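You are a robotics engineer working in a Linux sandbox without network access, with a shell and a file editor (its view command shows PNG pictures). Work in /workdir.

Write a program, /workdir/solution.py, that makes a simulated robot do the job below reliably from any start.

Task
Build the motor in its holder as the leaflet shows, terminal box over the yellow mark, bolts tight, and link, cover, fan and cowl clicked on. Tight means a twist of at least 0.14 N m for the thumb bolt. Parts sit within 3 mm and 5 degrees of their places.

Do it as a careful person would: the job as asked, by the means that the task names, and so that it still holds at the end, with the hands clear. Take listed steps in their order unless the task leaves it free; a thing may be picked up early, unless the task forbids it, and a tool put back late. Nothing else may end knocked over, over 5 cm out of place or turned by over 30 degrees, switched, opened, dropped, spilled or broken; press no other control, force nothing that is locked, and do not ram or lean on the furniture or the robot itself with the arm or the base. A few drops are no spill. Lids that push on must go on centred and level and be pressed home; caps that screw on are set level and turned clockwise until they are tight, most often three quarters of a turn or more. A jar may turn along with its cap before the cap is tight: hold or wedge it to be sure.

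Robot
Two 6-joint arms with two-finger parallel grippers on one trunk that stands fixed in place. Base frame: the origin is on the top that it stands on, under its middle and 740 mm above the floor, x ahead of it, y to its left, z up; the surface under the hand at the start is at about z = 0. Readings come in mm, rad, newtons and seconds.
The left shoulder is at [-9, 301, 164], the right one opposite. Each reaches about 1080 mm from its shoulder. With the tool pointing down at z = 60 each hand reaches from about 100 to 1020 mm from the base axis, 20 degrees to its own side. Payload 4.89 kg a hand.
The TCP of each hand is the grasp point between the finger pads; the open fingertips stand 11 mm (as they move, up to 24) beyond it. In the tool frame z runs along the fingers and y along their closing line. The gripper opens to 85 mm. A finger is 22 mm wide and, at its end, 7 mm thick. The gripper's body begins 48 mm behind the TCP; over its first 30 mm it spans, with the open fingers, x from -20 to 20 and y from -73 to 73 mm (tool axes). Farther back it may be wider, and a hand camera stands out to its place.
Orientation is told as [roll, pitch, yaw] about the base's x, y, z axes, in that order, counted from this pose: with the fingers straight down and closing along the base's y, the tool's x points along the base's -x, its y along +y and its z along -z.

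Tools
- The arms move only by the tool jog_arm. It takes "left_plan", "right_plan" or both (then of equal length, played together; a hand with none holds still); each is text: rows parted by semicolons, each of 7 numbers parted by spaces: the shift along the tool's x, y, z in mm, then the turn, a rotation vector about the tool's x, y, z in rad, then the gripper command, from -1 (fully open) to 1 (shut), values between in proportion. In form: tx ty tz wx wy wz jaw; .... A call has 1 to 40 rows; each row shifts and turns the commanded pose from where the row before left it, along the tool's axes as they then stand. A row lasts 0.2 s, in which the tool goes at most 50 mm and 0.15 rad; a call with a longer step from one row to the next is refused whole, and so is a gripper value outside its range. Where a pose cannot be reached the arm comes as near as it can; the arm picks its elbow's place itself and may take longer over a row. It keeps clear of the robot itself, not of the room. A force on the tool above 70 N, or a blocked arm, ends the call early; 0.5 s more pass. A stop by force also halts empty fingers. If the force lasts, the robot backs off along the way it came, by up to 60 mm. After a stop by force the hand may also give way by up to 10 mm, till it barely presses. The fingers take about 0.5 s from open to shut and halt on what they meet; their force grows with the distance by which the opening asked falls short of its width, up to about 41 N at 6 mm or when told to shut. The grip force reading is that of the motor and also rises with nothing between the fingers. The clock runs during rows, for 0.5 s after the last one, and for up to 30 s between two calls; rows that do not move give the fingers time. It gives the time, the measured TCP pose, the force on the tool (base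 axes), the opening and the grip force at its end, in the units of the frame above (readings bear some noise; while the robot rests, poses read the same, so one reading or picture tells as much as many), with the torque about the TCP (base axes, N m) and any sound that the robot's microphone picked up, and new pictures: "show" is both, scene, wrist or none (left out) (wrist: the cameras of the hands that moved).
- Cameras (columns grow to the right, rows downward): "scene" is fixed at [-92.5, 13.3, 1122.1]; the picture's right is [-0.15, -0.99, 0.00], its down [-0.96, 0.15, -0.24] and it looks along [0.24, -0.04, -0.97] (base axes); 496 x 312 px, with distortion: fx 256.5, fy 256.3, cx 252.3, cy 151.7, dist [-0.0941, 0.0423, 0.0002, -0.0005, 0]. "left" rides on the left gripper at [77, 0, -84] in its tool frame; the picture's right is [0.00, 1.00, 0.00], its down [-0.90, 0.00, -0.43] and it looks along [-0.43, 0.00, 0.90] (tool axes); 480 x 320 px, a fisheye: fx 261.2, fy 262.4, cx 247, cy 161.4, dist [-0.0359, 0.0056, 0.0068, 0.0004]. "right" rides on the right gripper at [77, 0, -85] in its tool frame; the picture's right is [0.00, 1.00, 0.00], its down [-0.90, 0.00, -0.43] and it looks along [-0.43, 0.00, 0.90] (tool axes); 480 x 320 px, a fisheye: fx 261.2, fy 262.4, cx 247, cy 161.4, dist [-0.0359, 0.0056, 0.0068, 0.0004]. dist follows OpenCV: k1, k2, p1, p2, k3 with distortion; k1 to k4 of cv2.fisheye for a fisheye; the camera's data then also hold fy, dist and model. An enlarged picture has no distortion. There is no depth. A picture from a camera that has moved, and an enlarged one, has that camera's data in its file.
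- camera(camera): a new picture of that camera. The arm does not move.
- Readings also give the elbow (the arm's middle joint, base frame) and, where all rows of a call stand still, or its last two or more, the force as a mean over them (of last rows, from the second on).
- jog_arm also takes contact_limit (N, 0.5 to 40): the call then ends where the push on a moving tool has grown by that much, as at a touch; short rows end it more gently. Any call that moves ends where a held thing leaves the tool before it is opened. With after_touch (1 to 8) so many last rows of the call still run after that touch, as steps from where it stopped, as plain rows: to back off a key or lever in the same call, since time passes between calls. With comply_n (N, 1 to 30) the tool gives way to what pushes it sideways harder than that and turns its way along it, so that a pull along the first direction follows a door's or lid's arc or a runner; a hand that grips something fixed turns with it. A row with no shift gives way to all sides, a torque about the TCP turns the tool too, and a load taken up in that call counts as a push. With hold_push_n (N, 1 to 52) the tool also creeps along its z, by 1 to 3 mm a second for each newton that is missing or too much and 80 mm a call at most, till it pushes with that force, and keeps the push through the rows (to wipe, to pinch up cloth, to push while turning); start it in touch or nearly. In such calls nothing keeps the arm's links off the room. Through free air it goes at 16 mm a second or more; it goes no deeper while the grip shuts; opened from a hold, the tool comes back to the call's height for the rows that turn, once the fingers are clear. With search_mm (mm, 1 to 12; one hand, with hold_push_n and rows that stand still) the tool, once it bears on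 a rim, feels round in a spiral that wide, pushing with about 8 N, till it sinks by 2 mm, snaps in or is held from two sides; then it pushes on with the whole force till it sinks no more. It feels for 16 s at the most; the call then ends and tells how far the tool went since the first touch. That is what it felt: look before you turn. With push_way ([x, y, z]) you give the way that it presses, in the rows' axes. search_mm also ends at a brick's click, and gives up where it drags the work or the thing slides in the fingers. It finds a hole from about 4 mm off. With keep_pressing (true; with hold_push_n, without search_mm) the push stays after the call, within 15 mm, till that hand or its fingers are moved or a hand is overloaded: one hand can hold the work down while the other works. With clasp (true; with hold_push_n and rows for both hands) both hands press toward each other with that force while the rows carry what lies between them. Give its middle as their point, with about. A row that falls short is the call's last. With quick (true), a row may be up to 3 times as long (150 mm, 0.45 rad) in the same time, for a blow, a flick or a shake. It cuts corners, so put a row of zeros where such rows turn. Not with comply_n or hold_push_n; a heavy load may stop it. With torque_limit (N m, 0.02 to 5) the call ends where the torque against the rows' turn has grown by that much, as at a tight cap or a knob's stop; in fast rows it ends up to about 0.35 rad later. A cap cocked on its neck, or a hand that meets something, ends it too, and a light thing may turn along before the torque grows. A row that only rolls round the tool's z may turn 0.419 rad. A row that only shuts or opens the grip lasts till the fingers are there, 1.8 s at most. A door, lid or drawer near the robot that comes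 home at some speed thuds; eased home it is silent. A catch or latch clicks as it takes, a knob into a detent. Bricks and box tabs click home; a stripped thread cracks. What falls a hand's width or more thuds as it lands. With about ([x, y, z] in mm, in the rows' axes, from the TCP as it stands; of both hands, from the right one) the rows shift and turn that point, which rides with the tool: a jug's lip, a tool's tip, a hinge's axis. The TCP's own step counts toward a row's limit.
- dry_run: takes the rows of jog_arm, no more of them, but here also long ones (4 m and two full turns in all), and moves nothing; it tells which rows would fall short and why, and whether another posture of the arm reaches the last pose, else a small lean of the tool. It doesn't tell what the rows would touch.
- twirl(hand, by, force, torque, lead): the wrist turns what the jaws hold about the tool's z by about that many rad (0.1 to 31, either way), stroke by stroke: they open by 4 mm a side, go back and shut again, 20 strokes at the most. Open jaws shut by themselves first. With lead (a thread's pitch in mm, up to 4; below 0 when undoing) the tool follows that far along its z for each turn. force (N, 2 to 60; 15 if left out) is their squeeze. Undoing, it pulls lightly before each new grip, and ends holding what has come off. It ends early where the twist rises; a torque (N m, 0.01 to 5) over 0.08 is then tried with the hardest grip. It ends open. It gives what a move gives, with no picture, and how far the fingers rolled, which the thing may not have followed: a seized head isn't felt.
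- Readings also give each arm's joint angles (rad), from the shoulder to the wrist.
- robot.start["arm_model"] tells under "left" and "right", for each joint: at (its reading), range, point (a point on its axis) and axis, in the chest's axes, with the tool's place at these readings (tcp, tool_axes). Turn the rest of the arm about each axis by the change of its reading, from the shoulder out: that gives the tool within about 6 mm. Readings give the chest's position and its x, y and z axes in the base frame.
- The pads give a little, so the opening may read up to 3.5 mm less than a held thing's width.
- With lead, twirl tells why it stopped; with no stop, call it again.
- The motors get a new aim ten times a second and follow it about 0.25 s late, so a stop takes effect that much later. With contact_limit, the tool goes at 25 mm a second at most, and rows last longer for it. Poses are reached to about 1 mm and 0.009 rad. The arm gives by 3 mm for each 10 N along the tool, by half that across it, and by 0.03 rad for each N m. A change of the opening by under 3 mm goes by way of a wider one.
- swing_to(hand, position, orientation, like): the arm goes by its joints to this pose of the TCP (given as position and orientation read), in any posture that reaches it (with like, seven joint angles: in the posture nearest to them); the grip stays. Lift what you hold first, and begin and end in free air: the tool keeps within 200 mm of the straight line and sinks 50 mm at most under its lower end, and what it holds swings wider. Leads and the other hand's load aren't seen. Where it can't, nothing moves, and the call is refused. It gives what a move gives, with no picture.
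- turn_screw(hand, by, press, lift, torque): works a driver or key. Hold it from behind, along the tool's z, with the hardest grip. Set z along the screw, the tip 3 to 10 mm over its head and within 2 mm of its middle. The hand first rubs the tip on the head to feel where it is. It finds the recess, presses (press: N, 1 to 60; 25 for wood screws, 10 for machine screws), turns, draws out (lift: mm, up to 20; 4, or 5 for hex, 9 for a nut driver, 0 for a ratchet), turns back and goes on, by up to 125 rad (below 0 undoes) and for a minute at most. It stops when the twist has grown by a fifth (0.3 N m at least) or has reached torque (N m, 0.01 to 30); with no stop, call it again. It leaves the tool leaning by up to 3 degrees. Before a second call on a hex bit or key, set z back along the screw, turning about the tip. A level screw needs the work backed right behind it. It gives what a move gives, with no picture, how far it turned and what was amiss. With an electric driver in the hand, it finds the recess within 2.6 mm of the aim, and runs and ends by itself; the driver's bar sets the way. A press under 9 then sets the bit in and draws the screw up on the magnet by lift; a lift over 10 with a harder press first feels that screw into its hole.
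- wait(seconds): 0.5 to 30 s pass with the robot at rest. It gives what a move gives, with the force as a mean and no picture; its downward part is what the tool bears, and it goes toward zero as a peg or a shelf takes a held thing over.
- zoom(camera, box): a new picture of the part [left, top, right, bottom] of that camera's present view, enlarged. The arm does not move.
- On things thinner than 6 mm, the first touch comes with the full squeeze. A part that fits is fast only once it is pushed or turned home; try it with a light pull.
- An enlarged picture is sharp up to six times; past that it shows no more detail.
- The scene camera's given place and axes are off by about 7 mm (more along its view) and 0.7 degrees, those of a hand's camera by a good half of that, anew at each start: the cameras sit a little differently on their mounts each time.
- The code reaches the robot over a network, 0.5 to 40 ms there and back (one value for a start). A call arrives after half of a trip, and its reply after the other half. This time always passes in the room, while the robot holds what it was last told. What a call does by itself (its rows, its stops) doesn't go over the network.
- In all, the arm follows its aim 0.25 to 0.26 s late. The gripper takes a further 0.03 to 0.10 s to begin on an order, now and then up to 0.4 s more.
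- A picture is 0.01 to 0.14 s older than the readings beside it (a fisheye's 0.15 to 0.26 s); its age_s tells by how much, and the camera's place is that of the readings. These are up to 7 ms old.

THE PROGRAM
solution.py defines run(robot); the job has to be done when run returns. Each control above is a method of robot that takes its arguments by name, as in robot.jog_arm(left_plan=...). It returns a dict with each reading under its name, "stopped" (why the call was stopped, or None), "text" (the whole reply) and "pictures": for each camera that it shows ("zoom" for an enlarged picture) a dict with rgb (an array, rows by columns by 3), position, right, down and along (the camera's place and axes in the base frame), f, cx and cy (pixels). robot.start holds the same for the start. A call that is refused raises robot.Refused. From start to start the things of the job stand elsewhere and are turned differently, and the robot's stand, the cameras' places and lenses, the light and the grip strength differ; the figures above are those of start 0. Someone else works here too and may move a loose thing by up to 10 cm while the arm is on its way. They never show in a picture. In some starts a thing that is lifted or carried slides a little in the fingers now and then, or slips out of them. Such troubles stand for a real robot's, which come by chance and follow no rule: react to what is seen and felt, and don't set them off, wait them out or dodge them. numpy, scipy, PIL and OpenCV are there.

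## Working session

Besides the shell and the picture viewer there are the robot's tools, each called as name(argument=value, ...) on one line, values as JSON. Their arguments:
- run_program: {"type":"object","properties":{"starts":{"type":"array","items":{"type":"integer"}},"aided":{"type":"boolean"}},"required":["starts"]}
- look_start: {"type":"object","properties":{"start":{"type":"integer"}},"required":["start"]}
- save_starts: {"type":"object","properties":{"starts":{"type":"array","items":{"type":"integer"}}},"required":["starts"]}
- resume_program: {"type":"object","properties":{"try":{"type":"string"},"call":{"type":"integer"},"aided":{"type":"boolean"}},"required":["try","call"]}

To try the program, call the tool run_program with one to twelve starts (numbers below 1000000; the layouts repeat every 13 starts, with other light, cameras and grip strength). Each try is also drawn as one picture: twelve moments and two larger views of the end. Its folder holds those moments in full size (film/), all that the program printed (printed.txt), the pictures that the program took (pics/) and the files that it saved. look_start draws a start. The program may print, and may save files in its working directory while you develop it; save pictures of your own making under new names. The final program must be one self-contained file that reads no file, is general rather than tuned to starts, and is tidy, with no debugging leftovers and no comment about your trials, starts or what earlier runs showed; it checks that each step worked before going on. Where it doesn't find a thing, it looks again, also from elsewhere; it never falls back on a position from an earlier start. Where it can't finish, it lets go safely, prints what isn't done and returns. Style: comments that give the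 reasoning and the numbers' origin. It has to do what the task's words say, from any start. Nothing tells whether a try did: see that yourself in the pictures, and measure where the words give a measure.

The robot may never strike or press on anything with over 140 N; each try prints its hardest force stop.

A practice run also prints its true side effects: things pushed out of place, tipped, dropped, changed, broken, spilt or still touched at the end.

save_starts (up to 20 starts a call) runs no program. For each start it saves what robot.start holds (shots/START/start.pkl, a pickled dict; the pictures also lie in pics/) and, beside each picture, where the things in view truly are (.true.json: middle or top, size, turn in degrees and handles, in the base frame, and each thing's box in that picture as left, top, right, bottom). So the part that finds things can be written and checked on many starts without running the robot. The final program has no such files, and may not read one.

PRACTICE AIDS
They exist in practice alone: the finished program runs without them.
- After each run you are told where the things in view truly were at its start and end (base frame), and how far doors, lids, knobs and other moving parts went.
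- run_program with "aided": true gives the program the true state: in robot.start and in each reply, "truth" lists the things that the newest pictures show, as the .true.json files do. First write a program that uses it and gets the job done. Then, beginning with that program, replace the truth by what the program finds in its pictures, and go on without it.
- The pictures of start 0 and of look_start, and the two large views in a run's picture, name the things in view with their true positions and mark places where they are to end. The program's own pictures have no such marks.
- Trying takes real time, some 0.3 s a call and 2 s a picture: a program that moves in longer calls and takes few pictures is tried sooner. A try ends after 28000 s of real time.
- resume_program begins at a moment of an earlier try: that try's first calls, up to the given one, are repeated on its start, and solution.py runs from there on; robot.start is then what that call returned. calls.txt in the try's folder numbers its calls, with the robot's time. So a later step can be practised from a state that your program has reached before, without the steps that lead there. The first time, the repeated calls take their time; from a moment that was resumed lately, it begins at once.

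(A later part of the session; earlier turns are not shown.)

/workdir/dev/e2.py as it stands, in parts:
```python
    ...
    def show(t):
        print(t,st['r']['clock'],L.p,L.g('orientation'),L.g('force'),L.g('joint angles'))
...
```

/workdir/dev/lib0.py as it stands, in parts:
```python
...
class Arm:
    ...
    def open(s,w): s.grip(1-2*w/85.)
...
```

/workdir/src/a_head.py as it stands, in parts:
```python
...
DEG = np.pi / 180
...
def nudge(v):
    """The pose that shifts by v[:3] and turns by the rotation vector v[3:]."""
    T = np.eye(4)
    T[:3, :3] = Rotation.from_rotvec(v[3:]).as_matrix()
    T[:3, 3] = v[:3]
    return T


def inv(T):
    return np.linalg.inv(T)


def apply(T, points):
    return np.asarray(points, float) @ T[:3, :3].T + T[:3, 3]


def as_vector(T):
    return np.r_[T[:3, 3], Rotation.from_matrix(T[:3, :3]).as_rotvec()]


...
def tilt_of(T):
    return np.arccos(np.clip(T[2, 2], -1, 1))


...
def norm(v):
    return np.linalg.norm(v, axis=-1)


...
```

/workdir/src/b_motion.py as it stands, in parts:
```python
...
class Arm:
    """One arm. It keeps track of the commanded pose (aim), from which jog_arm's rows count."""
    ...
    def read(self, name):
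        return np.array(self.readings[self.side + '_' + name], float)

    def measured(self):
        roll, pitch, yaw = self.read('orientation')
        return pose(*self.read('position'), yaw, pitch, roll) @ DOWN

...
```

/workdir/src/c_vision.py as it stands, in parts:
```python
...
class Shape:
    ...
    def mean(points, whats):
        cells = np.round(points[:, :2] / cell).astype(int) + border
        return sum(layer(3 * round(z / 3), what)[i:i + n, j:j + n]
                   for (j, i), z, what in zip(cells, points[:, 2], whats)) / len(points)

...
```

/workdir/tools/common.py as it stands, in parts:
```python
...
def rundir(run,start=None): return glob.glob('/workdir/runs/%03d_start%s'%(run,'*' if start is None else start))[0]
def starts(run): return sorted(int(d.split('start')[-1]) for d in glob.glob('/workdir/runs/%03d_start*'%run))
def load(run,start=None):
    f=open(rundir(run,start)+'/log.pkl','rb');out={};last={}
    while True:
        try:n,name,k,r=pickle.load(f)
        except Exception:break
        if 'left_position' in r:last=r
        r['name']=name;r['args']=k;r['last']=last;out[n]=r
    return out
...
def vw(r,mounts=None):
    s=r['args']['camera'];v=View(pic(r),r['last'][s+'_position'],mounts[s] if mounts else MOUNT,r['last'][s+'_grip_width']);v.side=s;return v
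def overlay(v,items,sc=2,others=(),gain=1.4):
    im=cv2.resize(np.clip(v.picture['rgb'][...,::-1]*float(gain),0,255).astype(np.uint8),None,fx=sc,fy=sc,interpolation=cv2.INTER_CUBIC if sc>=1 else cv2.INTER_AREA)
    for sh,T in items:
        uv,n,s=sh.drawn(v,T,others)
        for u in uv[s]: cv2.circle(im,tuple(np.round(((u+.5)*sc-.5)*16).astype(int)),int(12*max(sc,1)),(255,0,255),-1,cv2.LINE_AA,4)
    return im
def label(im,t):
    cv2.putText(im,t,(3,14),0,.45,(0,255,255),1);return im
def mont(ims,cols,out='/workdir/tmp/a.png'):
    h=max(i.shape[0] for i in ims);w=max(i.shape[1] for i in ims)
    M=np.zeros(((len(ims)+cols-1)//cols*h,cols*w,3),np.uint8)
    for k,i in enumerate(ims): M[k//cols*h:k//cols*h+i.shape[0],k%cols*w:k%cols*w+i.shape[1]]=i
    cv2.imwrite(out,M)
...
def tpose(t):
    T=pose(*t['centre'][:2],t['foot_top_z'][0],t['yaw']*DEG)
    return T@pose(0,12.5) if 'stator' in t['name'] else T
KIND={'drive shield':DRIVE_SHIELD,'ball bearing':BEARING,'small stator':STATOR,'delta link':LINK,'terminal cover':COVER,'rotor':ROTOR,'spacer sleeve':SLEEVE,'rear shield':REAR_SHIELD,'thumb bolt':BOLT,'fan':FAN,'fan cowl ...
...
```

```bash
cd /workdir; grep -B22 -A30 "slipped" runs/022_start1/out.txt | cut -c1-250
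```

```text
   #225 331s jog_a r [195.9, 17.6, 111.0] [0.0, -0.002, 0.537] F [0.13, 0.15, 2.52] T [-0.03, 0.06, 0.01] w 36.3 0.6  
   #226 332s jog_a r [195.7, 16.7, 140.3] [0.0, -0.002, 0.537] F [0.4, 0.5, 0.5] T [-0.01, 0.02, 0.02] w 36.3 0.0  
   #227 334s jog_a r [195.8, 16.7, 140.3] [0.0, -0.002, 0.537] F [0.11, -0.05, -0.33] T [0.03, 0.01, -0.05] w 85.3 0.1  
   #228 zoom {'camera': 'right', 'box': [205, 148, 285, 229]}
  FIT sight_fitted BEARING share 0.83 at [197.97  19.48  88.44] d [1.14 1.19 0.44] rot [-0.02  0.04 -0.  ] cpu 0.1
second bearing: fitted
   #229 dry_run every row is in reach
   #230 dry_run every row is in reach
  CHOOSE rear shield right 0 lean 0 cost 8 28 cpu 0.0
   #231 336s jog_a r [30.1, -144.0, 71.6] [0.007, 0.002, 1.572] F [0.5, 0.2, -0.5] T [-0.01, -0.05, 0.03] w 85.3 0.1  
   #232 zoom {'camera': 'right', 'box': [137, 77, 350, 290]}
  FIT sight_standing REAR_SHIELD share 0.50 at [  28.98 -140.71   -0.  ] d [-1.02  1.79 -0.  ] rot [-0.    0.    4.03] cpu 0.4
   #233 338s jog_a r [28.1, -142.6, 50.3] [-0.001, -0.003, 1.641] F [0.5, -0.2, 0.0] T [-0.01, 0.03, 0.0] w 68.1 0.0  
   #234 339s jog_a r [29.2, -141.0, 49.9] [-0.001, -0.003, 1.641] F [-0.5, 0.3, 0.4] T [0.02, 0.0, -0.02] w 68.1 0.0  
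   #235 341s jog_a r [29.2, -140.8, 29.1] [-0.001, -0.003, 1.641] F [-0.5, 0.0, 0.9] T [-0.01, 0.0, 0.02] w 68.1 0.0 {'contact_limit': 6} 
   #236 342s jog_a r [29.0, -140.3, 29.6] [0.003, -0.002, 1.64] F [0.11, -0.08, 0.64] T [-0.01, 0.02, -0.01] w 55.8 28.1  
   #237 zoom {'camera': 'right', 'box': [123, 79, 363, 320]}
  FIT sight_held REAR_SHIELD share 0.55 at [  28.95 -139.87   -0.95] d [ 0.01  0.84 -0.95] rot [ 0.18 -0.47  0.11] cpu 0.1
   #238 345s jog_a r [29.1, -140.9, 68.6] [0.002, -0.003, 1.64] F [0.6, -0.4, -0.9] T [-0.01, 0.0, 0.02] w 0.0 23.0  stopped in row 5 (right hand): the held thing left the tool; the commanded pose is now the measured one
   #239 346s jog_a r [29.2, -140.9, 68.5] [0.002, -0.003, 1.64] F [-0.08, 0.1, -0.04] T [-0.03, -0.02, 0.02] w 65.7 0.0  
   #240 347s jog_a r [29.1, -140.6, 104.7] [0.002, -0.003, 1.64] F [-0.1, -0.2, -0.1] T [-0.02, 0.03, 0.0] w 65.7 0.1  
   #241 348s jog_a r [29.1, -140.6, 104.7] [0.002, -0.003, 1.64] F [0.03, 0.02, -0.02] T [0.0, 0.0, -0.02] w 85.1 0.0  
rear shield: it slipped out of the fingers
   #242 dry_run every row is in reach
   #243 dry_run every row is in reach
  CHOOSE rear shield right 180 lean 0 cost 18 28 cpu 0.0
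   #244 354s jog_a r [30.8, -141.6, 69.5] [-0.002, -0.003, -1.496] F [0.4, 0.7, 0.1] T [0.0, 0.02, 0.02] w 85.1 0.1  
   #245 zoom {'camera': 'right', 'box': [132, 72, 349, 289]}
  FIT sight_standing REAR_SHIELD share 0.43 at [  17.73 -141.64   -0.  ] d [-11.25  -0.93  -0.  ] rot [ 0.   -0.   -0.74] cpu 0.4
   #246 355s jog_a r [19.5, -142.4, 49.6] [0.0, 0.001, -1.51] F [-0.4, 0.3, 0.8] T [-0.02, 0.01, 0.0] w 68.4 0.1  
   #247 356s jog_a r [18.1, -141.5, 49.4] [0.0, 0.001, -1.51] F [-0.1, -0.5, 0.0] T [-0.02, -0.01, -0.03] w 68.4 0.0  
   #248 358s jog_a r [17.2, -141.7, 28.2] [0.0, 0.001, -1.51] F [-0.8, 0.2, -0.1] T [-0.02, 0.02, -0.01] w 68.4 0.0 {'contact_limit': 6} 
   #249 360s jog_a r [17.2, -141.7, 28.2] [0.0, 0.001, -1.51] F [0.02, -0.29, 0.18] T [0.02, -0.03, 0.02] w 55.9 27.7  
   #250 zoom {'camera': 'right', 'box': [122, 78, 363, 320]}
  FIT sight_held REAR_SHIELD share 0.54 at [  17.2  -142.67   -1.27] d [ 0.   -0.99 -1.27] rot [-0.29  0.03 -0.1 ] cpu 0.1
   #251 361s jog_a r [17.1, -141.5, 68.6] [0.0, 0.0, -1.51] F [-1.3, -0.3, -0.4] T [0.01, 0.03, 0.01] w 55.9 27.8  
   #252 364s jog_a r [196.8, 22.2, 165.7] [0.0, 0.002, -1.573] F [0.1, 0.1, -0.3] T [-0.02, 0.0, 0.0] w 55.9 27.9  
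   #253 zoom {'camera': 'right', 'box': [122, 78, 363, 320]}
  FIT sight_held REAR_SHIELD share 0.64 at [196.74  21.61 136.56] d [-0.06 -0.64 -0.94] rot [-0.16  0.07 -0.13] cpu 0.1
   #254 365s jog_a r [196.5, 21.7, 154.0] [0.0, 0.002, -1.573] F [0.3, 0.3, -1.3] T [0.0, 0.01, 0.01] w 55.9 27.6  
   #255 366s jog_a r [198.2, 21.2, 155.5] [0.0, 0.002, -1.573] F [0.5, -0.2, -1.6] T [-0.01, 0.02, 0.02] w 55.9 28.1  
   #256 372s jog_a r [199.2, 20.4, 114.1] [-0.002, 0.0, -1.573] F [-1.3, -0.1, -1.6] T [-0.02, 0.03, 0.02] w 55.9 27.5 {'contact_limit': 6} stopped in row 28 (right hand): the force on the tool changed by as much as was asked; the commanded pose now 
   #257 373s jog_a r [199.5, 20.7, 113.2] [0.0, 0.002, -1.573] F [-1.1, 0.6, -0.9] T [-0.05, 0.0, 0.02] w 55.9 28.4  
   #258 374s jog_a r [199.4, 20.6, 114.7] [0.0, 0.002, -1.573] F [-0.9, -0.4, -1.2] T [0.01, -0.02, -0.02] w 55.9 27.7  
   #259 375s jog_a r [199.4, 20.6, 114.8] [0.0, 0.002, -1.564] F [0.0, 0.21, -0.35] T [0.0, 0.02, 0.02] w 66.2 0.1  
   #260 376s jog_a r [199.2, 20.2, 150.7] [0.0, 0.002, -1.564] F [0.3, -0.2, -0.3] T [0.02, 0.04, -0.01] w 66.2 0.0  
   #261 377s jog_a r [199.2, 20.2, 150.6] [0.0, 0.002, -1.564] F [-0.4, -0.4, 0.17] T [-0.01, -0.03, 0.0] w 85.1 0.0  
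   #262 zoom {'camera': 'right', 'box': [144, 87, 341, 284]}
  FIT sight_fitted REAR_SHIELD share 0.57 at [198.87  20.23  84.2 ] d [ 0.15 -0.59 -0.8 ] rot [ 0.33 -0.06 -0.03] cpu 0.1
rear shield: fitted
   #263 dry_run every row is in reach
   #264 dry_run every row is in reach
  CHOOSE first bolt right 270 lean 0 cost 0 5 cpu 0.2
--
   #395 625s jog_a r [186.8, -129.7, 420.9] [0.002, -0.001, 1.569] F [0.3, -1.0, 0.6] T [0.0, 0.0, -0.02] w 85.4 0.1  
   #396 628s jog_a r [-108.4, -248.1, 619.7] [0.0, 0.0, 1.745] F [0.3, -0.6, -0.5] T [0.0, 0.04, -0.01] w 85.4 0.0  
   #397 632s jog_a l [189.8, 130.2, 420.9] [0.0, 0.005, -1.569] F [-0.6, 0.9, 0.3] T [-0.02, -0.02, 0.0] w 85.3 0.0  
   #398 dry_run every row is in reach
   #399 dry_run every row is in reach
  CHOOSE fan left 240 lean 0 cost 0 24 cpu 0.3
   #400 635s jog_a l [104.0, -168.6, 61.2] [-0.002, 0.005, -2.095] F [0.4, 0.5, -0.5] T [0.04, 0.05, 0.02] w 85.3 0.1  
   #401 zoom {'camera': 'left', 'box': [185, 117, 313, 244]}
  FIT sight_standing FAN share 0.89 at [  99.71 -170.7     0.  ] d [-4.04 -0.7   0.  ] rot [ 0. -0. -0.] cpu 0.1
   #402 636s jog_a l [99.7, -169.1, 45.8] [-0.002, 0.007, -2.093] F [-1.1, 0.6, 0.5] T [-0.01, 0.01, 0.0] w 26.7 0.0  
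   #403 637s jog_a l [100.2, -169.9, 46.9] [0.003, -0.002, -2.093] F [-0.9, 0.4, 0.4] T [-0.03, -0.01, 0.05] w 26.7 0.1  
   #404 638s jog_a l [100.5, -170.7, 47.5] [0.003, -0.002, -2.093] F [-0.4, -0.5, -0.8] T [0.01, 0.0, 0.02] w 26.7 0.0  
   #405 640s jog_a l [99.6, -170.1, 47.5] [-0.001, 0.005, -2.093] F [0.0, -0.4, -0.8] T [0.01, -0.01, 0.0] w 26.7 0.1  
   #406 641s jog_a l [99.8, -170.2, 35.3] [-0.001, 0.005, -2.093] F [0.3, 0.1, 0.3] T [0.03, 0.01, 0.01] w 26.7 0.1 {'contact_limit': 6} 
   #407 642s jog_a l [99.8, -170.2, 35.3] [-0.001, 0.005, -2.093] F [0.01, -0.02, 0.17] T [0.0, 0.03, 0.0] w 13.7 27.4  
   #408 zoom {'camera': 'left', 'box': [189, 145, 308, 263]}
  FIT sight_held FAN share 0.62 at [  99.17 -171.07    0.22] d [-0.36 -0.47  0.22] rot [ 0.04 -0.14 -0.  ] cpu 0.1
   #409 644s jog_a l [99.7, -170.5, 75.3] [-0.001, 0.005, -2.093] F [1.0, 0.8, -0.6] T [-0.02, -0.05, 0.0] w 9.5 3.4  
   #410 645s jog_a l [100.6, -172.3, 134.1] [0.002, 0.003, -2.095] F [-0.2, 0.0, -0.6] T [-0.05, 0.04, 0.05] w 0.0 22.4  stopped in row 3 (left hand): the held thing left the tool; the commanded pose is now the measured one
   #411 646s jog_a l [100.9, -171.9, 133.6] [0.002, 0.003, -2.093] F [-0.22, -0.03, -0.06] T [-0.01, -0.03, 0.02] w 24.8 0.1  
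   #412 647s jog_a l [102.0, -172.2, 160.6] [0.002, 0.003, -2.095] F [-0.3, 0.6, -0.3] T [-0.05, 0.04, 0.0] w 24.8 0.0  
   #413 648s jog_a l [102.0, -172.2, 160.5] [0.002, 0.003, -2.093] F [0.12, 0.01, -0.23] T [-0.01, 0.03, 0.02] w 84.9 0.1  
fan: it slipped out of the fingers
   #414 dry_run every row is in reach
   #415 dry_run every row is in reach
  CHOOSE fan left 270 lean 0 cost 0 24 cpu 0.2
   #416 650s jog_a l [101.0, -170.7, 62.7] [0.002, 0.0, -1.571] F [0.3, -0.5, 0.6] T [0.01, -0.01, -0.01] w 84.9 0.0  
   #417 zoom {'camera': 'left', 'box': [182, 114, 310, 241]}
  FIT sight_standing FAN share 0.87 at [  98.72 -171.68    0.  ] d [-0.99 -0.98  0.  ] rot [ 0. -0. -0.] cpu 0.1
   #418 651s jog_a l [98.9, -171.7, 47.0] [0.002, 0.002, -1.573] F [1.5, 0.8, -0.6] T [0.03, 0.01, 0.01] w 27.3 0.0  
   #419 653s jog_a l [98.0, -172.2, 34.1] [0.002, 0.002, -1.573] F [-0.1, 0.2, 1.0] T [0.0, 0.03, 0.02] w 27.3 0.1 {'contact_limit': 6} 
   #420 654s jog_a l [98.0, -172.2, 34.3] [0.003, 0.002, -1.573] F [0.21, -0.21, 0.71] T [-0.01, -0.02, -0.05] w 14.6 27.6  
   #421 zoom {'camera': 'left', 'box': [188, 143, 308, 263]}
  FIT sight_held FAN share 0.57 at [  97.87 -171.44    0.22] d [-0.23  0.24  0.22] rot [0.17 0.41 0.  ] cpu 0.1
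   #422 656s jog_a l [98.8, -172.4, 73.0] [0.002, 0.002, -1.573] F [0.3, 0.8, -0.1] T [0.0, 0.01, -0.01] w 14.6 27.8  
   #423 658s jog_a l [196.1, 18.8, 172.0] [0.0, 0.0, -2.082] F [0.2, -1.1, 0.1] T [0.01, 0.0, 0.0] w 14.6 27.8  
   #424 zoom {'camera': 'left', 'box': [188, 143, 308, 263]}
  FIT sight_held FAN share 0.56 at [196.11  19.39 137.63] d [-0.21  0.2  -0.06] rot [0.39 0.38 0.  ] cpu 0.1
   #425 659s jog_a l [195.8, 18.7, 161.3] [0.0, -0.001, -2.082] F [0.3, -0.1, -0.1] T [-0.01, 0.01, 0.0] w 14.6 27.6  
   #426 660s jog_a l [198.3, 18.8, 160.6] [0.0, -0.001, -2.082] F [-0.2, 0.4, 0.1] T [0.01, 0.02, -0.01] w 14.6 27.9  
   #427 664s jog_a l [198.8, 19.4, 140.5] [0.0, -0.001, -2.082] F [-0.9, 1.0, 0.4] T [0.01, 0.01, 0.01] w 14.6 27.6 {'contact_limit': 6} heard: snap | stopped in row 15 (left hand): the force on the tool changed by as much as was asked; the commanded
   #428 665s jog_a l [198.9, 18.9, 140.4] [-0.001, -0.001, -2.082] F [-5.5, 3.5, 19.3] T [0.09, 0.15, 0.03] w 14.6 28.0  
   #429 666s jog_a l [199.1, 19.5, 140.4] [0.0, -0.005, -2.082] F [-3.7, -0.4, 3.5] T [-0.08, 0.08, 0.01] w 14.6 28.0  
   #430 668s jog_a l [199.1, 19.6, 140.4] [0.0, -0.007, -2.082] F [-0.32, 0.09, -0.44] T [0.01, 0.03, -0.03] w 24.8 0.1  
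   #431 669s jog_a l [199.0, 19.6, 167.7] [0.0, -0.007, -2.082] F [0.0, -0.3, -0.2] T [0.01, 0.01, 0.02] w 24.8 0.1  
   #432 670s jog_a l [199.0, 19.5, 167.7] [0.0, -0.005, -2.082] F [0.1, -0.27, 0.23] T [-0.02, -0.03, 0.04] w 85.3 0.0  
   #433 zoom {'camera': 'left', 'box': [196, 127, 298, 229]}
  FIT sight_fitted FAN share 0.87 at [198.66  20.13 106.24] d [0.57 0.53 0.24] rot [ 0.   -0.22 -0.  ] cpu 0.1
fan: fitted
   #434 dry_run every row is in reach
   #435 dry_run every row is in reach
  CHOOSE cowl left 240 lean 0 cost 0 0 cpu 0.1
   #436 673s jog_a l [188.8, -320.6, 69.4] [-0.003, 0.0, -2.091] F [-0.3, 0.7, 0.2] T [0.0, -0.02, 0.0] w 85.3 0.1  
```

View /workdir/runs/022_start1/film.png

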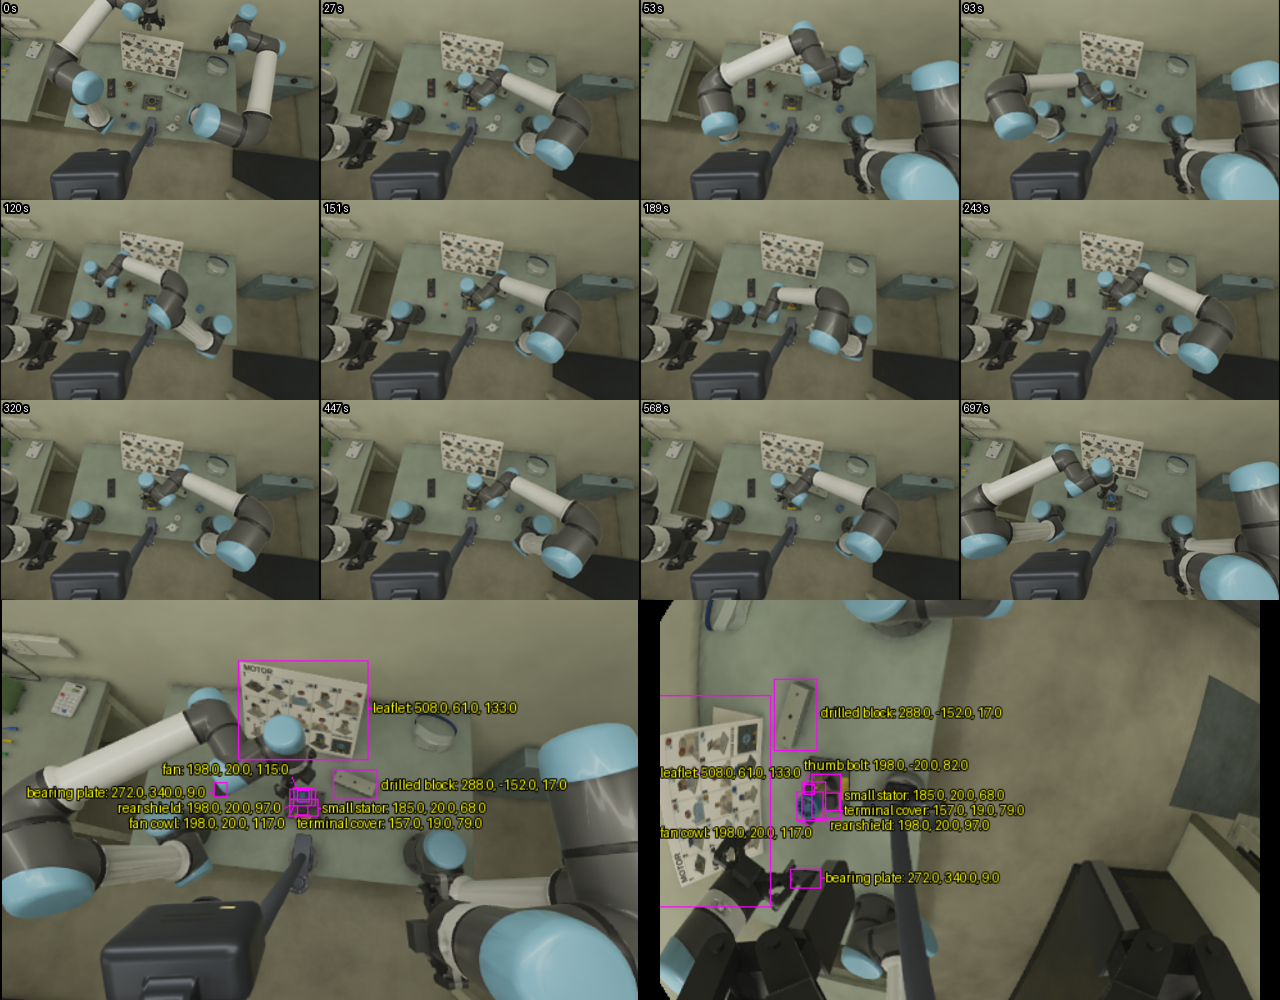

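```bash
cd /workdir; cat > tmp/t6.py <<'E'
exec(open('/workdir/tools/common.py').read())
for s in (3,9,11):
    L=load(22,s);st=pickle.load(open(f'shots/{s}/start.pkl','rb'));T={a:Arm(None,a,st).measured() for a in('left','right')};E={a:np.zeros(3) for a in T};k=0;off={a:[] for a in T}
    for n,r in L.items():
        if r['name']=='jog_arm':
            a='left' if 'left_plan' in r['args'] else 'right';T0=T[a]
            rows=[np.array(x.split(),float) for x in r['args'][a+'_plan'].split(';')]
            for v in rows:T[a]=T[a]@nudge(v[:6])
            M=Arm(None,a,r).measured();e=(M-T[a])[:3,3]
            if n<75 and s==9: print(s,n,a[0],len(rows),'move',(T[a]-T0)[:3,3].round(),'err',e,'rot',as_vector(M@inv(T[a]))[3:]*1000,[l for l in r['text'].split('\n') if not l.startswith(('left','right','chest','clock'))])
            if r['stopped']:T[a]=M
        if r['name']=='zoom':
            v=vw(r);off[v.side].append(apply(inv(v.tool),v.picture['position']))
    for a in off:print(s,a,np.mean(off[a],0),np.std(off[a],0),np.abs(off[a]-np.mean(off[a],0)).max())
E
python tmp/t6.py | cut -c1-200
```

```text
3 left [ 76.93  -0.44 -84.57] [0.27 0.37 0.14] 1.1135286192282863
3 right [ 77.46   0.03 -85.3 ] [0.54 0.53 0.15] 1.7200793193703845
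9 1 r 5 move [  0.   0. 142.] err [ 1.6  0.6 -3. ] rot [0. 0. 0.] []
9 2 l 4 move [ 0.  0. 93.] err [ 0.6  0.4 -0.9] rot [0. 0. 0.] []
9 3 l 19 move [-581.  258.  200.] err [ 0.49  1.48 -2.  ] rot [-1.97  0.35  0.36] []
9 4 r 13 move [-217.  330.    0.] err [-3.   1.5 -0.2] rot [2.  0.  0.2] []
9 5 r 2 move [0. 0. 0.] err [-2.7  1.4 -0.2] rot [ 4.  -0.  -1.8] []
9 8 r 9 move [ -0. 340.   0.] err [-1.5  0.1 -1.1] rot [ 2.  -0.  -1.8] []
9 11 r 24 move [ -46. -245. -270.] err [ 1.15 -0.4  -0.7 ] rot [ 2.   -3.   -2.23] []
9 13 r 13 move [0. 0. 0.] err [ 0.75 -0.4  -0.2 ] rot [-4.01 -3.99 -3.04] []
9 15 r 13 move [0. 0. 0.] err [-0.25 -0.3   0.4 ] rot [0.   0.   1.17] []
9 17 r 13 move [0. 0. 0.] err [ 0.15 -0.6   0.9 ] rot [-2.99  2.01 -5.63] []
9 19 r 13 move [ 46. -95. 270.] err [ 0.59 -0.2   0.9 ] rot [ 0.   -3.    0.17] []
9 20 r 14 move [-297. -116.  200.] err [0.79 1.71 3.1 ] rot [-1.63 -2.31 -3.34] []
9 21 l 14 move [ 297. -116. -200.] err [0.3 2.9 3.2] rot [ 0.    3.   -0.15] []
9 22 l 2 move [0. 0. 0.] err [0.7 2.8 2.8] rot [ 0.    3.   -0.15] []
9 25 l 9 move [  -0. -340.    0.] err [-1.18  1.7  -5.4 ] rot [ 2.    3.   -0.15] []
9 28 l 16 move [ -42.  180. -270.] err [-3.49 -0.56 -0.9 ] rot [ 0.24 -3.6  -1.63] []
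9 30 l 13 move [0. 0. 0.] err [0.41 0.14 0.1 ] rot [ 2.47 -3.73 -2.25] []
9 32 l 13 move [0. 0. 0.] err [ 1.71  0.94 -0.4 ] rot [ 4.96  0.62 -0.06] []
9 34 l 13 move [0. 0. 0.] err [0.61 0.74 0.3 ] rot [ 0.87 -0.5  -0.85] []
9 38 l 22 move [-144.  158.  -87.] err [ 0.04 -0.41  3.  ] rot [ 3.58 -0.41 -4.83] []
9 40 l 3 move [  4.   7. -20.] err [-0.   -0.23  0.77] rot [2.83 0.07 0.21] []
9 41 l 7 move [  0.   0. -19.] err [-1.4   0.47  1.47] rot [ 4.28 -1.31  0.21] []
9 42 l 1 move [0. 0. 0.] err [-1.4   0.47  1.57] rot [ 4.28 -1.31  0.21] []
9 44 l 5 move [ 0.  0. 40.] err [0.8  0.77 0.47] rot [0.   0.   0.21] []
9 45 l 15 move [ 140. -163.   33.] err [ 0.36 -1.47  1.  ] rot [-4.    0.03  2.23] []
9 47 l 2 move [  0.   0. -11.] err [ 1.66 -1.67  0.4 ] rot [-2.    0.01  2.23] []
9 48 l 3 move [-1.  1. -0.] err [ 1.55 -0.47  1.24] rot [-3.2   0.02  3.54] []
9 49 l 3 move [-0. -0. -1.] err [0.29 0.15 0.84] rot [-4.4   0.05 -4.15] []
9 50 l 3 move [ 1. -1. -0.] err [-0.33  0.45  0.94] rot [1.42 3.   0.77] []
9 51 l 19 move [  0.   0. -30.] err [ 0.77 -0.06  4.44] rot [-1.6   0.02  0.76] ["stopped in row 19 (left hand): the force on the tool changed by as much as was asked; the commanded pose now lies on t
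9 52 l 2 move [ 0.  0. -2.] err [ 0.2  -0.    2.22] rot [-0.01 -2.   -0.  ] []
9 53 l 1 move [-0. -0.  2.] err [ 0.  -0.   0.6] rot [0.01 2.   0.  ] []
9 54 l 1 move [0. 0. 0.] err [ 0.  -0.   0.6] rot [0.01 2.   0.  ] []
9 55 l 3 move [-0. -0. 33.] err [0.1  0.07 0.9 ] rot [0.01 2.   0.  ] []
9 56 l 1 move [0. 0. 0.] err [0.1  0.07 0.9 ] rot [0.01 2.   0.  ] []
9 58 l 10 move [ 42. 158. 327.] err [-5.51 -3.71  4.38] rot [-2.    2.02 -7.36] []
9 59 l 2 move [ 6.  4. -5.] err [-4.59 -1.86  2.96] rot [-0.01  4.03 -4.55] []
9 60 l 14 move [-298.  114.  200.] err [1.45 0.93 3.53] rot [ 0.96  1.51 -4.05] []
9 61 l 10 move [ 292. -117. -198.] err [1.48 0.94 0.18] rot [ 2.94 -0.48 -7.23] []
9 62 l 14 move [-297.  115.  199.] err [ 0.54  0.85 -0.16] rot [-3.7  -1.73 -4.71] []
9 63 r 14 move [ 297.  116. -200.] err [-0.01  1.7  -0.8 ] rot [-5.01 -2.99 -4.82] []
9 66 r 14 move [  -5.  412. -354.] err [ 0.62 -3.1   0.7 ] rot [ 0.72 -2.73 -7.27] []
9 68 r 3 move [  4.   4. -16.] err [ 2.99 -1.31  0.61] rot [-1.01 -1.73 -7.27] []
9 69 r 3 move [-2.  1. -0.] err [ 3.98 -1.39  1.77] rot [-1.59 -2.77 -2.59] []
9 70 r 3 move [-1.  0. -1.] err [ 4.59 -1.65  0.81] rot [-2.19 -3.82 -1.51] []
9 71 r 3 move [-1.  0.  0.] err [ 4.28 -0.06  1.08] rot [-2.79 -4.86 -0.43] []
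9 72 r 5 move [ -0.   0. -12.] err [ 4.12 -1.48  0.88] rot [-2.79 -4.86 -0.43] []
9 73 r 1 move [0. 0. 0.] err [ 5.02 -0.88  1.08] rot [-2.79 -4.86 -0.43] []
9 left [ 76.62   0.4  -84.73] [0.43 0.38 0.12] 1.2870556944123395
9 right [ 76.46  -0.29 -85.38] [0.81 0.77 0.21] 2.2152127165587245
11 left [ 76.83  -0.4  -84.59] [0.64 0.35 0.15] 1.0613224894749873
11 right [ 77.68  -0.01 -85.58] [1.01 0.94 0.16] 2.3546754616015164
```

```bash
cd /workdir; cat >> tools/common.py <<'E'
def fits(run,start):
    out=[]
    try:f=open(rundir(run,start)+'/fits.pkl','rb')
    except OSError:return out
    while True:
        try:out.append(pickle.load(f))
        except Exception:return out
def fview(L,f):
    r=L[f['n']];return vw(r,{r['args']['camera']:f['mount']})
def ftruth(L,f):
    c=[t for t in L[f['n']].get('truth',[]) if KIND.get(t['name']) is globals()[f['shape']]]
    return min(c,key=lambda t:norm((tpose(t)-f['T'])[:3,3])) if c else None
E
cat > tools/fitrep.py <<'E'
exec(open('/workdir/tools/common.py').read())
run=int(sys.argv[1]);rows=collections.defaultdict(list)
for s in starts(run):
    L=load(run,s)
    for f in fits(run,s):
        t=ftruth(L,f) if f['part'] else None
        e=(f['T']-tpose(t))[:3,3] if t else [np.nan]*3
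        rows[f['shape'],f['why']].append('%d:%2d(%.1f,%.1f,%.1f|%.0f)'%(s,f['share']*100,*e,tilt_of(f['T'])/DEG) if t else '%d:%2d'%(s,f['share']*100))
for k in sorted(rows):print(k[0][:6],k[1][6:10],' '.join(rows[k]))
E
python tools/fitrep.py 22
```

```text
BEARIN fitt 1:82(0.7,0.0,0.4|0) 1:82(-0.0,-0.5,0.4|0) 3:85(0.5,-0.3,0.3|0) 9:83(0.2,-0.3,2.8|9) 9:84(0.1,-0.7,-0.1|1) 11:90(0.2,0.1,0.1|0) 11:84(-0.1,0.1,0.3|0)
BEARIN held 1:74(0.7,-0.7,0.9|2) 1:72(0.3,-0.0,1.1|2) 1:64(0.4,0.2,0.2|1) 1:61(0.3,-0.3,0.4|1) 3:81(-0.1,0.2,-0.1|1) 3:78(0.4,-0.1,0.5|2) 9:77(-0.2,0.1,0.5|2) 9:67(0.6,1.0,-1.0|2) 9:67(-1.3,0.3,-1.5|2) 9:69(-0.4,-0.3,-0.0|1) 11:86(-0.1,-0.1,0.3|0) 11:84(0.2,0.4,0.2|0) 11:76(0.0,0.1,0.6|2) 11:71(-0.3,0.4,0.4|1)
BEARIN stan 1:77(-0.3,0.1,0.0|0) 1:88(-0.4,-0.6,0.0|0) 3:85(-0.0,-0.6,0.0|0) 9:87(0.3,-0.6,0.0|0) 9:82(0.4,-0.7,-0.0|0) 11:91(-0.3,-0.0,0.0|0) 11:85(-0.2,-0.3,0.0|0)
BOLT fitt 1:51(0.8,0.6,0.4|0) 1:52(-0.3,0.9,-0.5|1) 1:58(0.7,0.0,-1.2|0) 1:52(-1.3,0.3,-1.6|1) 1:53(-0.1,-2.3,-0.3|2) 1:46(-1.7,-1.5,2.4|1) 1:54(-1.5,-2.8,-0.7|2) 9:50(0.2,-2.5,2.9|1) 9:57(-0.4,-1.2,0.7|0) 9:51(0.6,0.5,-0.1|0) 9:53(-1.2,2.2,1.0|2) 9:48(-1.3,-3.4,1.0|2) 9:54(-0.5,-2.6,2.2|1) 9:51(-1.4,-3.9,0.4|3) 11:58(0.5,3.2,-0.9|3) 11:49(0.2,-1.1,-0.2|1) 11:55(-0.9,3.1,-0.5|3) 11:58(-0.5,2.8,-1.2|2) 11:51(-1.3,-2.5,-0.4|2) 11:53(-0.1,-1.3,-1.0|1) 11:52(-0.6,-1.6,2.4|1)
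BOLT held 1:49(-0.8,1.9,-2.2|2) 1:59(0.1,1.4,-2.4|2) 1:55(0.4,1.5,-2.0|2) 1:48(0.8,1.3,-2.9|3) 9:66(-0.7,-2.4,-2.7|3) 9:63(-0.0,-1.8,-1.9|3) 9:68(0.5,-2.1,-2.0|3) 9:62(0.3,-2.3,-2.2|3) 11:67(0.4,2.1,-2.9|3) 11:68(0.2,1.9,-3.0|3) 11:52(0.3,1.0,-4.0|2) 11:58(-0.0,0.4,-3.8|2)
BOLT stan 1:55(0.5,-0.2,-0.0|0) 1:51(0.9,-0.1,0.0|0) 9:60(0.2,-0.6,0.0|0) 9:62(0.3,-0.0,-0.0|0) 11:60(-0.2,-0.2,0.0|0) 11:51(0.4,1.1,0.0|0)
COVER fitt 1:78(-0.3,0.0,0.2|1) 9:97(-0.2,-0.4,0.6|2) 11:80(-0.5,0.1,0.5|1)
COVER held 1:69(0.4,-0.5,-0.8|2) 1:70(1.0,0.4,0.5|2) 1:64(0.5,-0.0,-0.8|2) 9:77(0.4,-0.1,0.5|2) 9:82(0.3,-0.6,0.1|2) 11:76(-0.2,-0.4,0.3|2) 11:69(-1.0,-0.7,-1.5|1)
COVER stan 1:71(-0.9,0.5,-0.0|0) 9:77(-0.1,-0.6,0.0|0) 11:80(-0.3,-0.0,0.0|0)
COWL fitt 1:78(-0.2,0.2,0.4|0) 9:75(0.1,-0.2,0.2|0) 11:70(-0.3,-0.5,0.4|0)
COWL held 1:73(-0.4,0.0,0.5|0) 1:74(0.3,0.3,0.5|0) 9:70(-0.3,0.5,0.1|0) 9:70(0.2,0.1,0.5|0) 11:68(-0.1,-0.2,0.1|0) 11:65(-0.2,-0.2,-0.1|0)
COWL stan 1:76(0.3,0.4,0.0|0) 9: 7(-25.5,40.3,-0.0|0) 9:73(0.7,0.0,-0.0|0) 11:76(-0.1,-0.3,-0.0|0)
DRIVE_ fitt 1:81(-0.1,0.1,0.2|0) 3:77(0.2,-0.4,-0.1|0) 9:81(0.1,0.2,0.3|0) 11:88(-0.4,-0.7,-0.1|0)
DRIVE_ held 1:70(-0.4,-0.1,0.2|1) 1:78(0.2,-0.5,0.1|1) 3:72(-0.1,-0.1,0.0|0) 3:76(0.1,0.2,0.3|0) 9:72(0.1,-0.8,0.4|0) 9:76(0.1,-0.6,0.5|1) 11:78(0.2,-0.8,0.0|0) 11:80(-0.5,-0.5,-0.2|1)
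DRIVE_ stan 1:80(0.1,-0.1,0.0|0) 3:83(-0.2,0.3,-0.0|0) 9:81(0.6,-0.4,0.0|0) 11:82(0.2,-0.7,0.0|0)
FAN fitt 1:86(0.7,0.1,0.2|0) 9:93(-0.1,-0.3,-0.0|0) 11:89(0.5,0.2,0.1|0)
FAN held 1:62(0.2,-0.1,0.2|0) 1:57(-0.1,0.6,0.2|0) 1:55(0.1,0.4,-0.4|1) 9:68(-0.3,-0.8,0.0|1) 9:74(-0.2,0.4,-0.5|1) 11:64(-0.1,-0.2,-0.0|0) 11:59(-0.3,0.6,-0.2|0)
FAN stan 1:89(0.7,0.3,0.0|0) 1:87(-0.3,0.3,0.0|0) 9:94(-0.3,-0.3,0.0|0) 11:91(-0.1,0.4,0.0|0)
HOLDER  1:71 1:73 1:83 1:73 1:76 1:76 1:80 1:77 3:81 3:81 3:87 3:81 3:79 3:80 3:79 3:76 9:80 9:82 9:83 9:79 9:76 9:79 9:81 9:79 11:81 11:81 11:82 11:79 11:77 11:81 11:76 11:75
LINK fitt 1:73(-0.2,0.0,-0.1|1) 9:72(-0.6,-0.5,0.5|0) 11:83(-0.4,0.1,-0.0|1)
LINK held 1:66(0.8,0.2,-2.2|2) 1:73(-1.3,-0.2,-2.4|6) 9:74(-0.5,-1.0,-2.9|2) 9:78(-1.0,-0.5,-2.9|2) 11:65(-1.7,0.3,-2.8|2) 11:67(-1.4,-0.9,-3.2|2)
LINK stan 1:75(-0.6,0.0,0.0|0) 9:72(-0.0,-0.8,0.0|0) 11:76(-0.2,-0.0,0.0|0)
REAR_S fitt 1:56(-0.1,0.2,-0.8|0) 9:68(-0.3,0.3,-1.9|1) 11:65(-0.0,-0.4,-1.5|0)
REAR_S held 1:54(-0.1,0.1,-0.9|0) 1:54(0.2,-0.7,-1.3|0) 1:63(-0.3,-0.4,-0.4|0) 9:60(0.5,0.7,-1.6|0) 9:66(-0.0,0.5,-1.3|1) 11:62(-0.4,0.3,-0.9|0) 11:71(0.1,0.4,-0.8|0)
REAR_S stan 1:50(-0.0,-0.7,-0.0|0) 1:42(0.7,0.4,-0.0|0) 9:61(0.1,-0.3,-0.0|0) 11:57(0.2,-0.2,-0.0|0)
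ROTOR fitt 1:56(3.0,-0.4,0.8|2) 9:68(1.3,-0.5,0.7|0) 11:57(0.5,-0.5,-0.9|0)
ROTOR held 1:65(-1.4,0.3,-1.9|2) 1:72(-1.8,-0.6,0.5|1) 9:80(1.2,-0.5,-0.4|1) 9:73(1.4,0.1,-0.6|1) 11:58(-1.2,1.1,-1.6|0) 11:60(1.5,0.2,0.3|1)
ROTOR stan 1:53(0.5,-0.6,-0.0|0) 9:73(0.2,-0.5,0.0|0) 11:59(-0.1,0.1,0.0|0)
SLEEVE fitt 1:57(0.2,0.6,0.1|0) 9:73(0.5,0.1,0.3|0) 11:58(0.5,-0.1,0.1|0)
SLEEVE held 1:56(1.4,0.2,-3.5|5) 1:46(0.2,0.3,-0.6|1) 9:70(-2.8,-0.7,-7.4|6) 9:64(-1.8,-0.3,-7.0|9) 11:80(-3.0,2.4,-4.9|5) 11:70(-2.5,2.3,-5.2|6)
SLEEVE stan 1:68(-0.5,0.2,0.0|0) 9:78(0.5,0.2,0.0|0) 11:57(0.2,0.5,0.0|0)
STATOR fitt 1:88(0.0,-0.2,-0.0|0) 3:89(0.1,0.2,-0.4|0) 9:91(-0.3,0.2,-0.5|0) 11:91(-0.1,0.5,-0.3|0)
STATOR held 1:82(0.3,-0.3,-0.5|0) 1:80(-0.1,0.7,-0.2|0) 3:87(0.3,-0.1,-0.8|0) 3:83(-0.1,-0.1,-0.9|1) 9:86(-0.4,0.5,-0.6|0) 9:88(-0.1,-0.2,-0.3|0) 11:88(-0.0,-0.3,-0.6|0) 11:86(0.2,-0.5,-0.0|0)
STATOR stan 1:89(0.4,-0.4,-0.0|0) 3:13(-56.3,-0.7,0.0|0) 3:87(-0.1,-0.3,0.0|0) 9:95(-0.5,-0.3,-0.0|0) 11:89(-0.3,-0.3,-0.0|0)
```

```bash
cd /workdir; cat > tools/show.py <<'E'
# show.py run shape why(or -) max cols scale [mode: fit|true|none] [start]
exec(open('/workdir/tools/common.py').read())
run=int(sys.argv[1]);ims=[];mode=sys.argv[7] if len(sys.argv)>7 else 'fit'
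for s in (map(int,sys.argv[8:]) if sys.argv[8:] else starts(run)):
    L=load(run,s)
    for f in fits(run,s):
        if f['shape'] in sys.argv[2].split(',') and (sys.argv[3]=='-' or any(w in f['why'] for w in sys.argv[3].split(','))):
            v=fview(L,f);t=ftruth(L,f)
            it=[] if mode=='none' else [(globals()[f['shape']],tpose(t) if mode=='true' and t else f['T'])]
            ims.append(label(overlay(v,it,float(sys.argv[6]),[(globals()[a],P) for a,P in f['others']],gain=1.5),'%d #%d %s %.2f'%(s,f['n'],f['why'][6:],f['share'])))
m=int(sys.argv[4])
if len(ims)>m: ims=[ims[i] for i in np.linspace(0,len(ims)-1,m).round().astype(int)]
mont(ims,int(sys.argv[5]))
E
python tools/show.py 22 BOLT - 12 4 1 true
```

```text
(no output)
```

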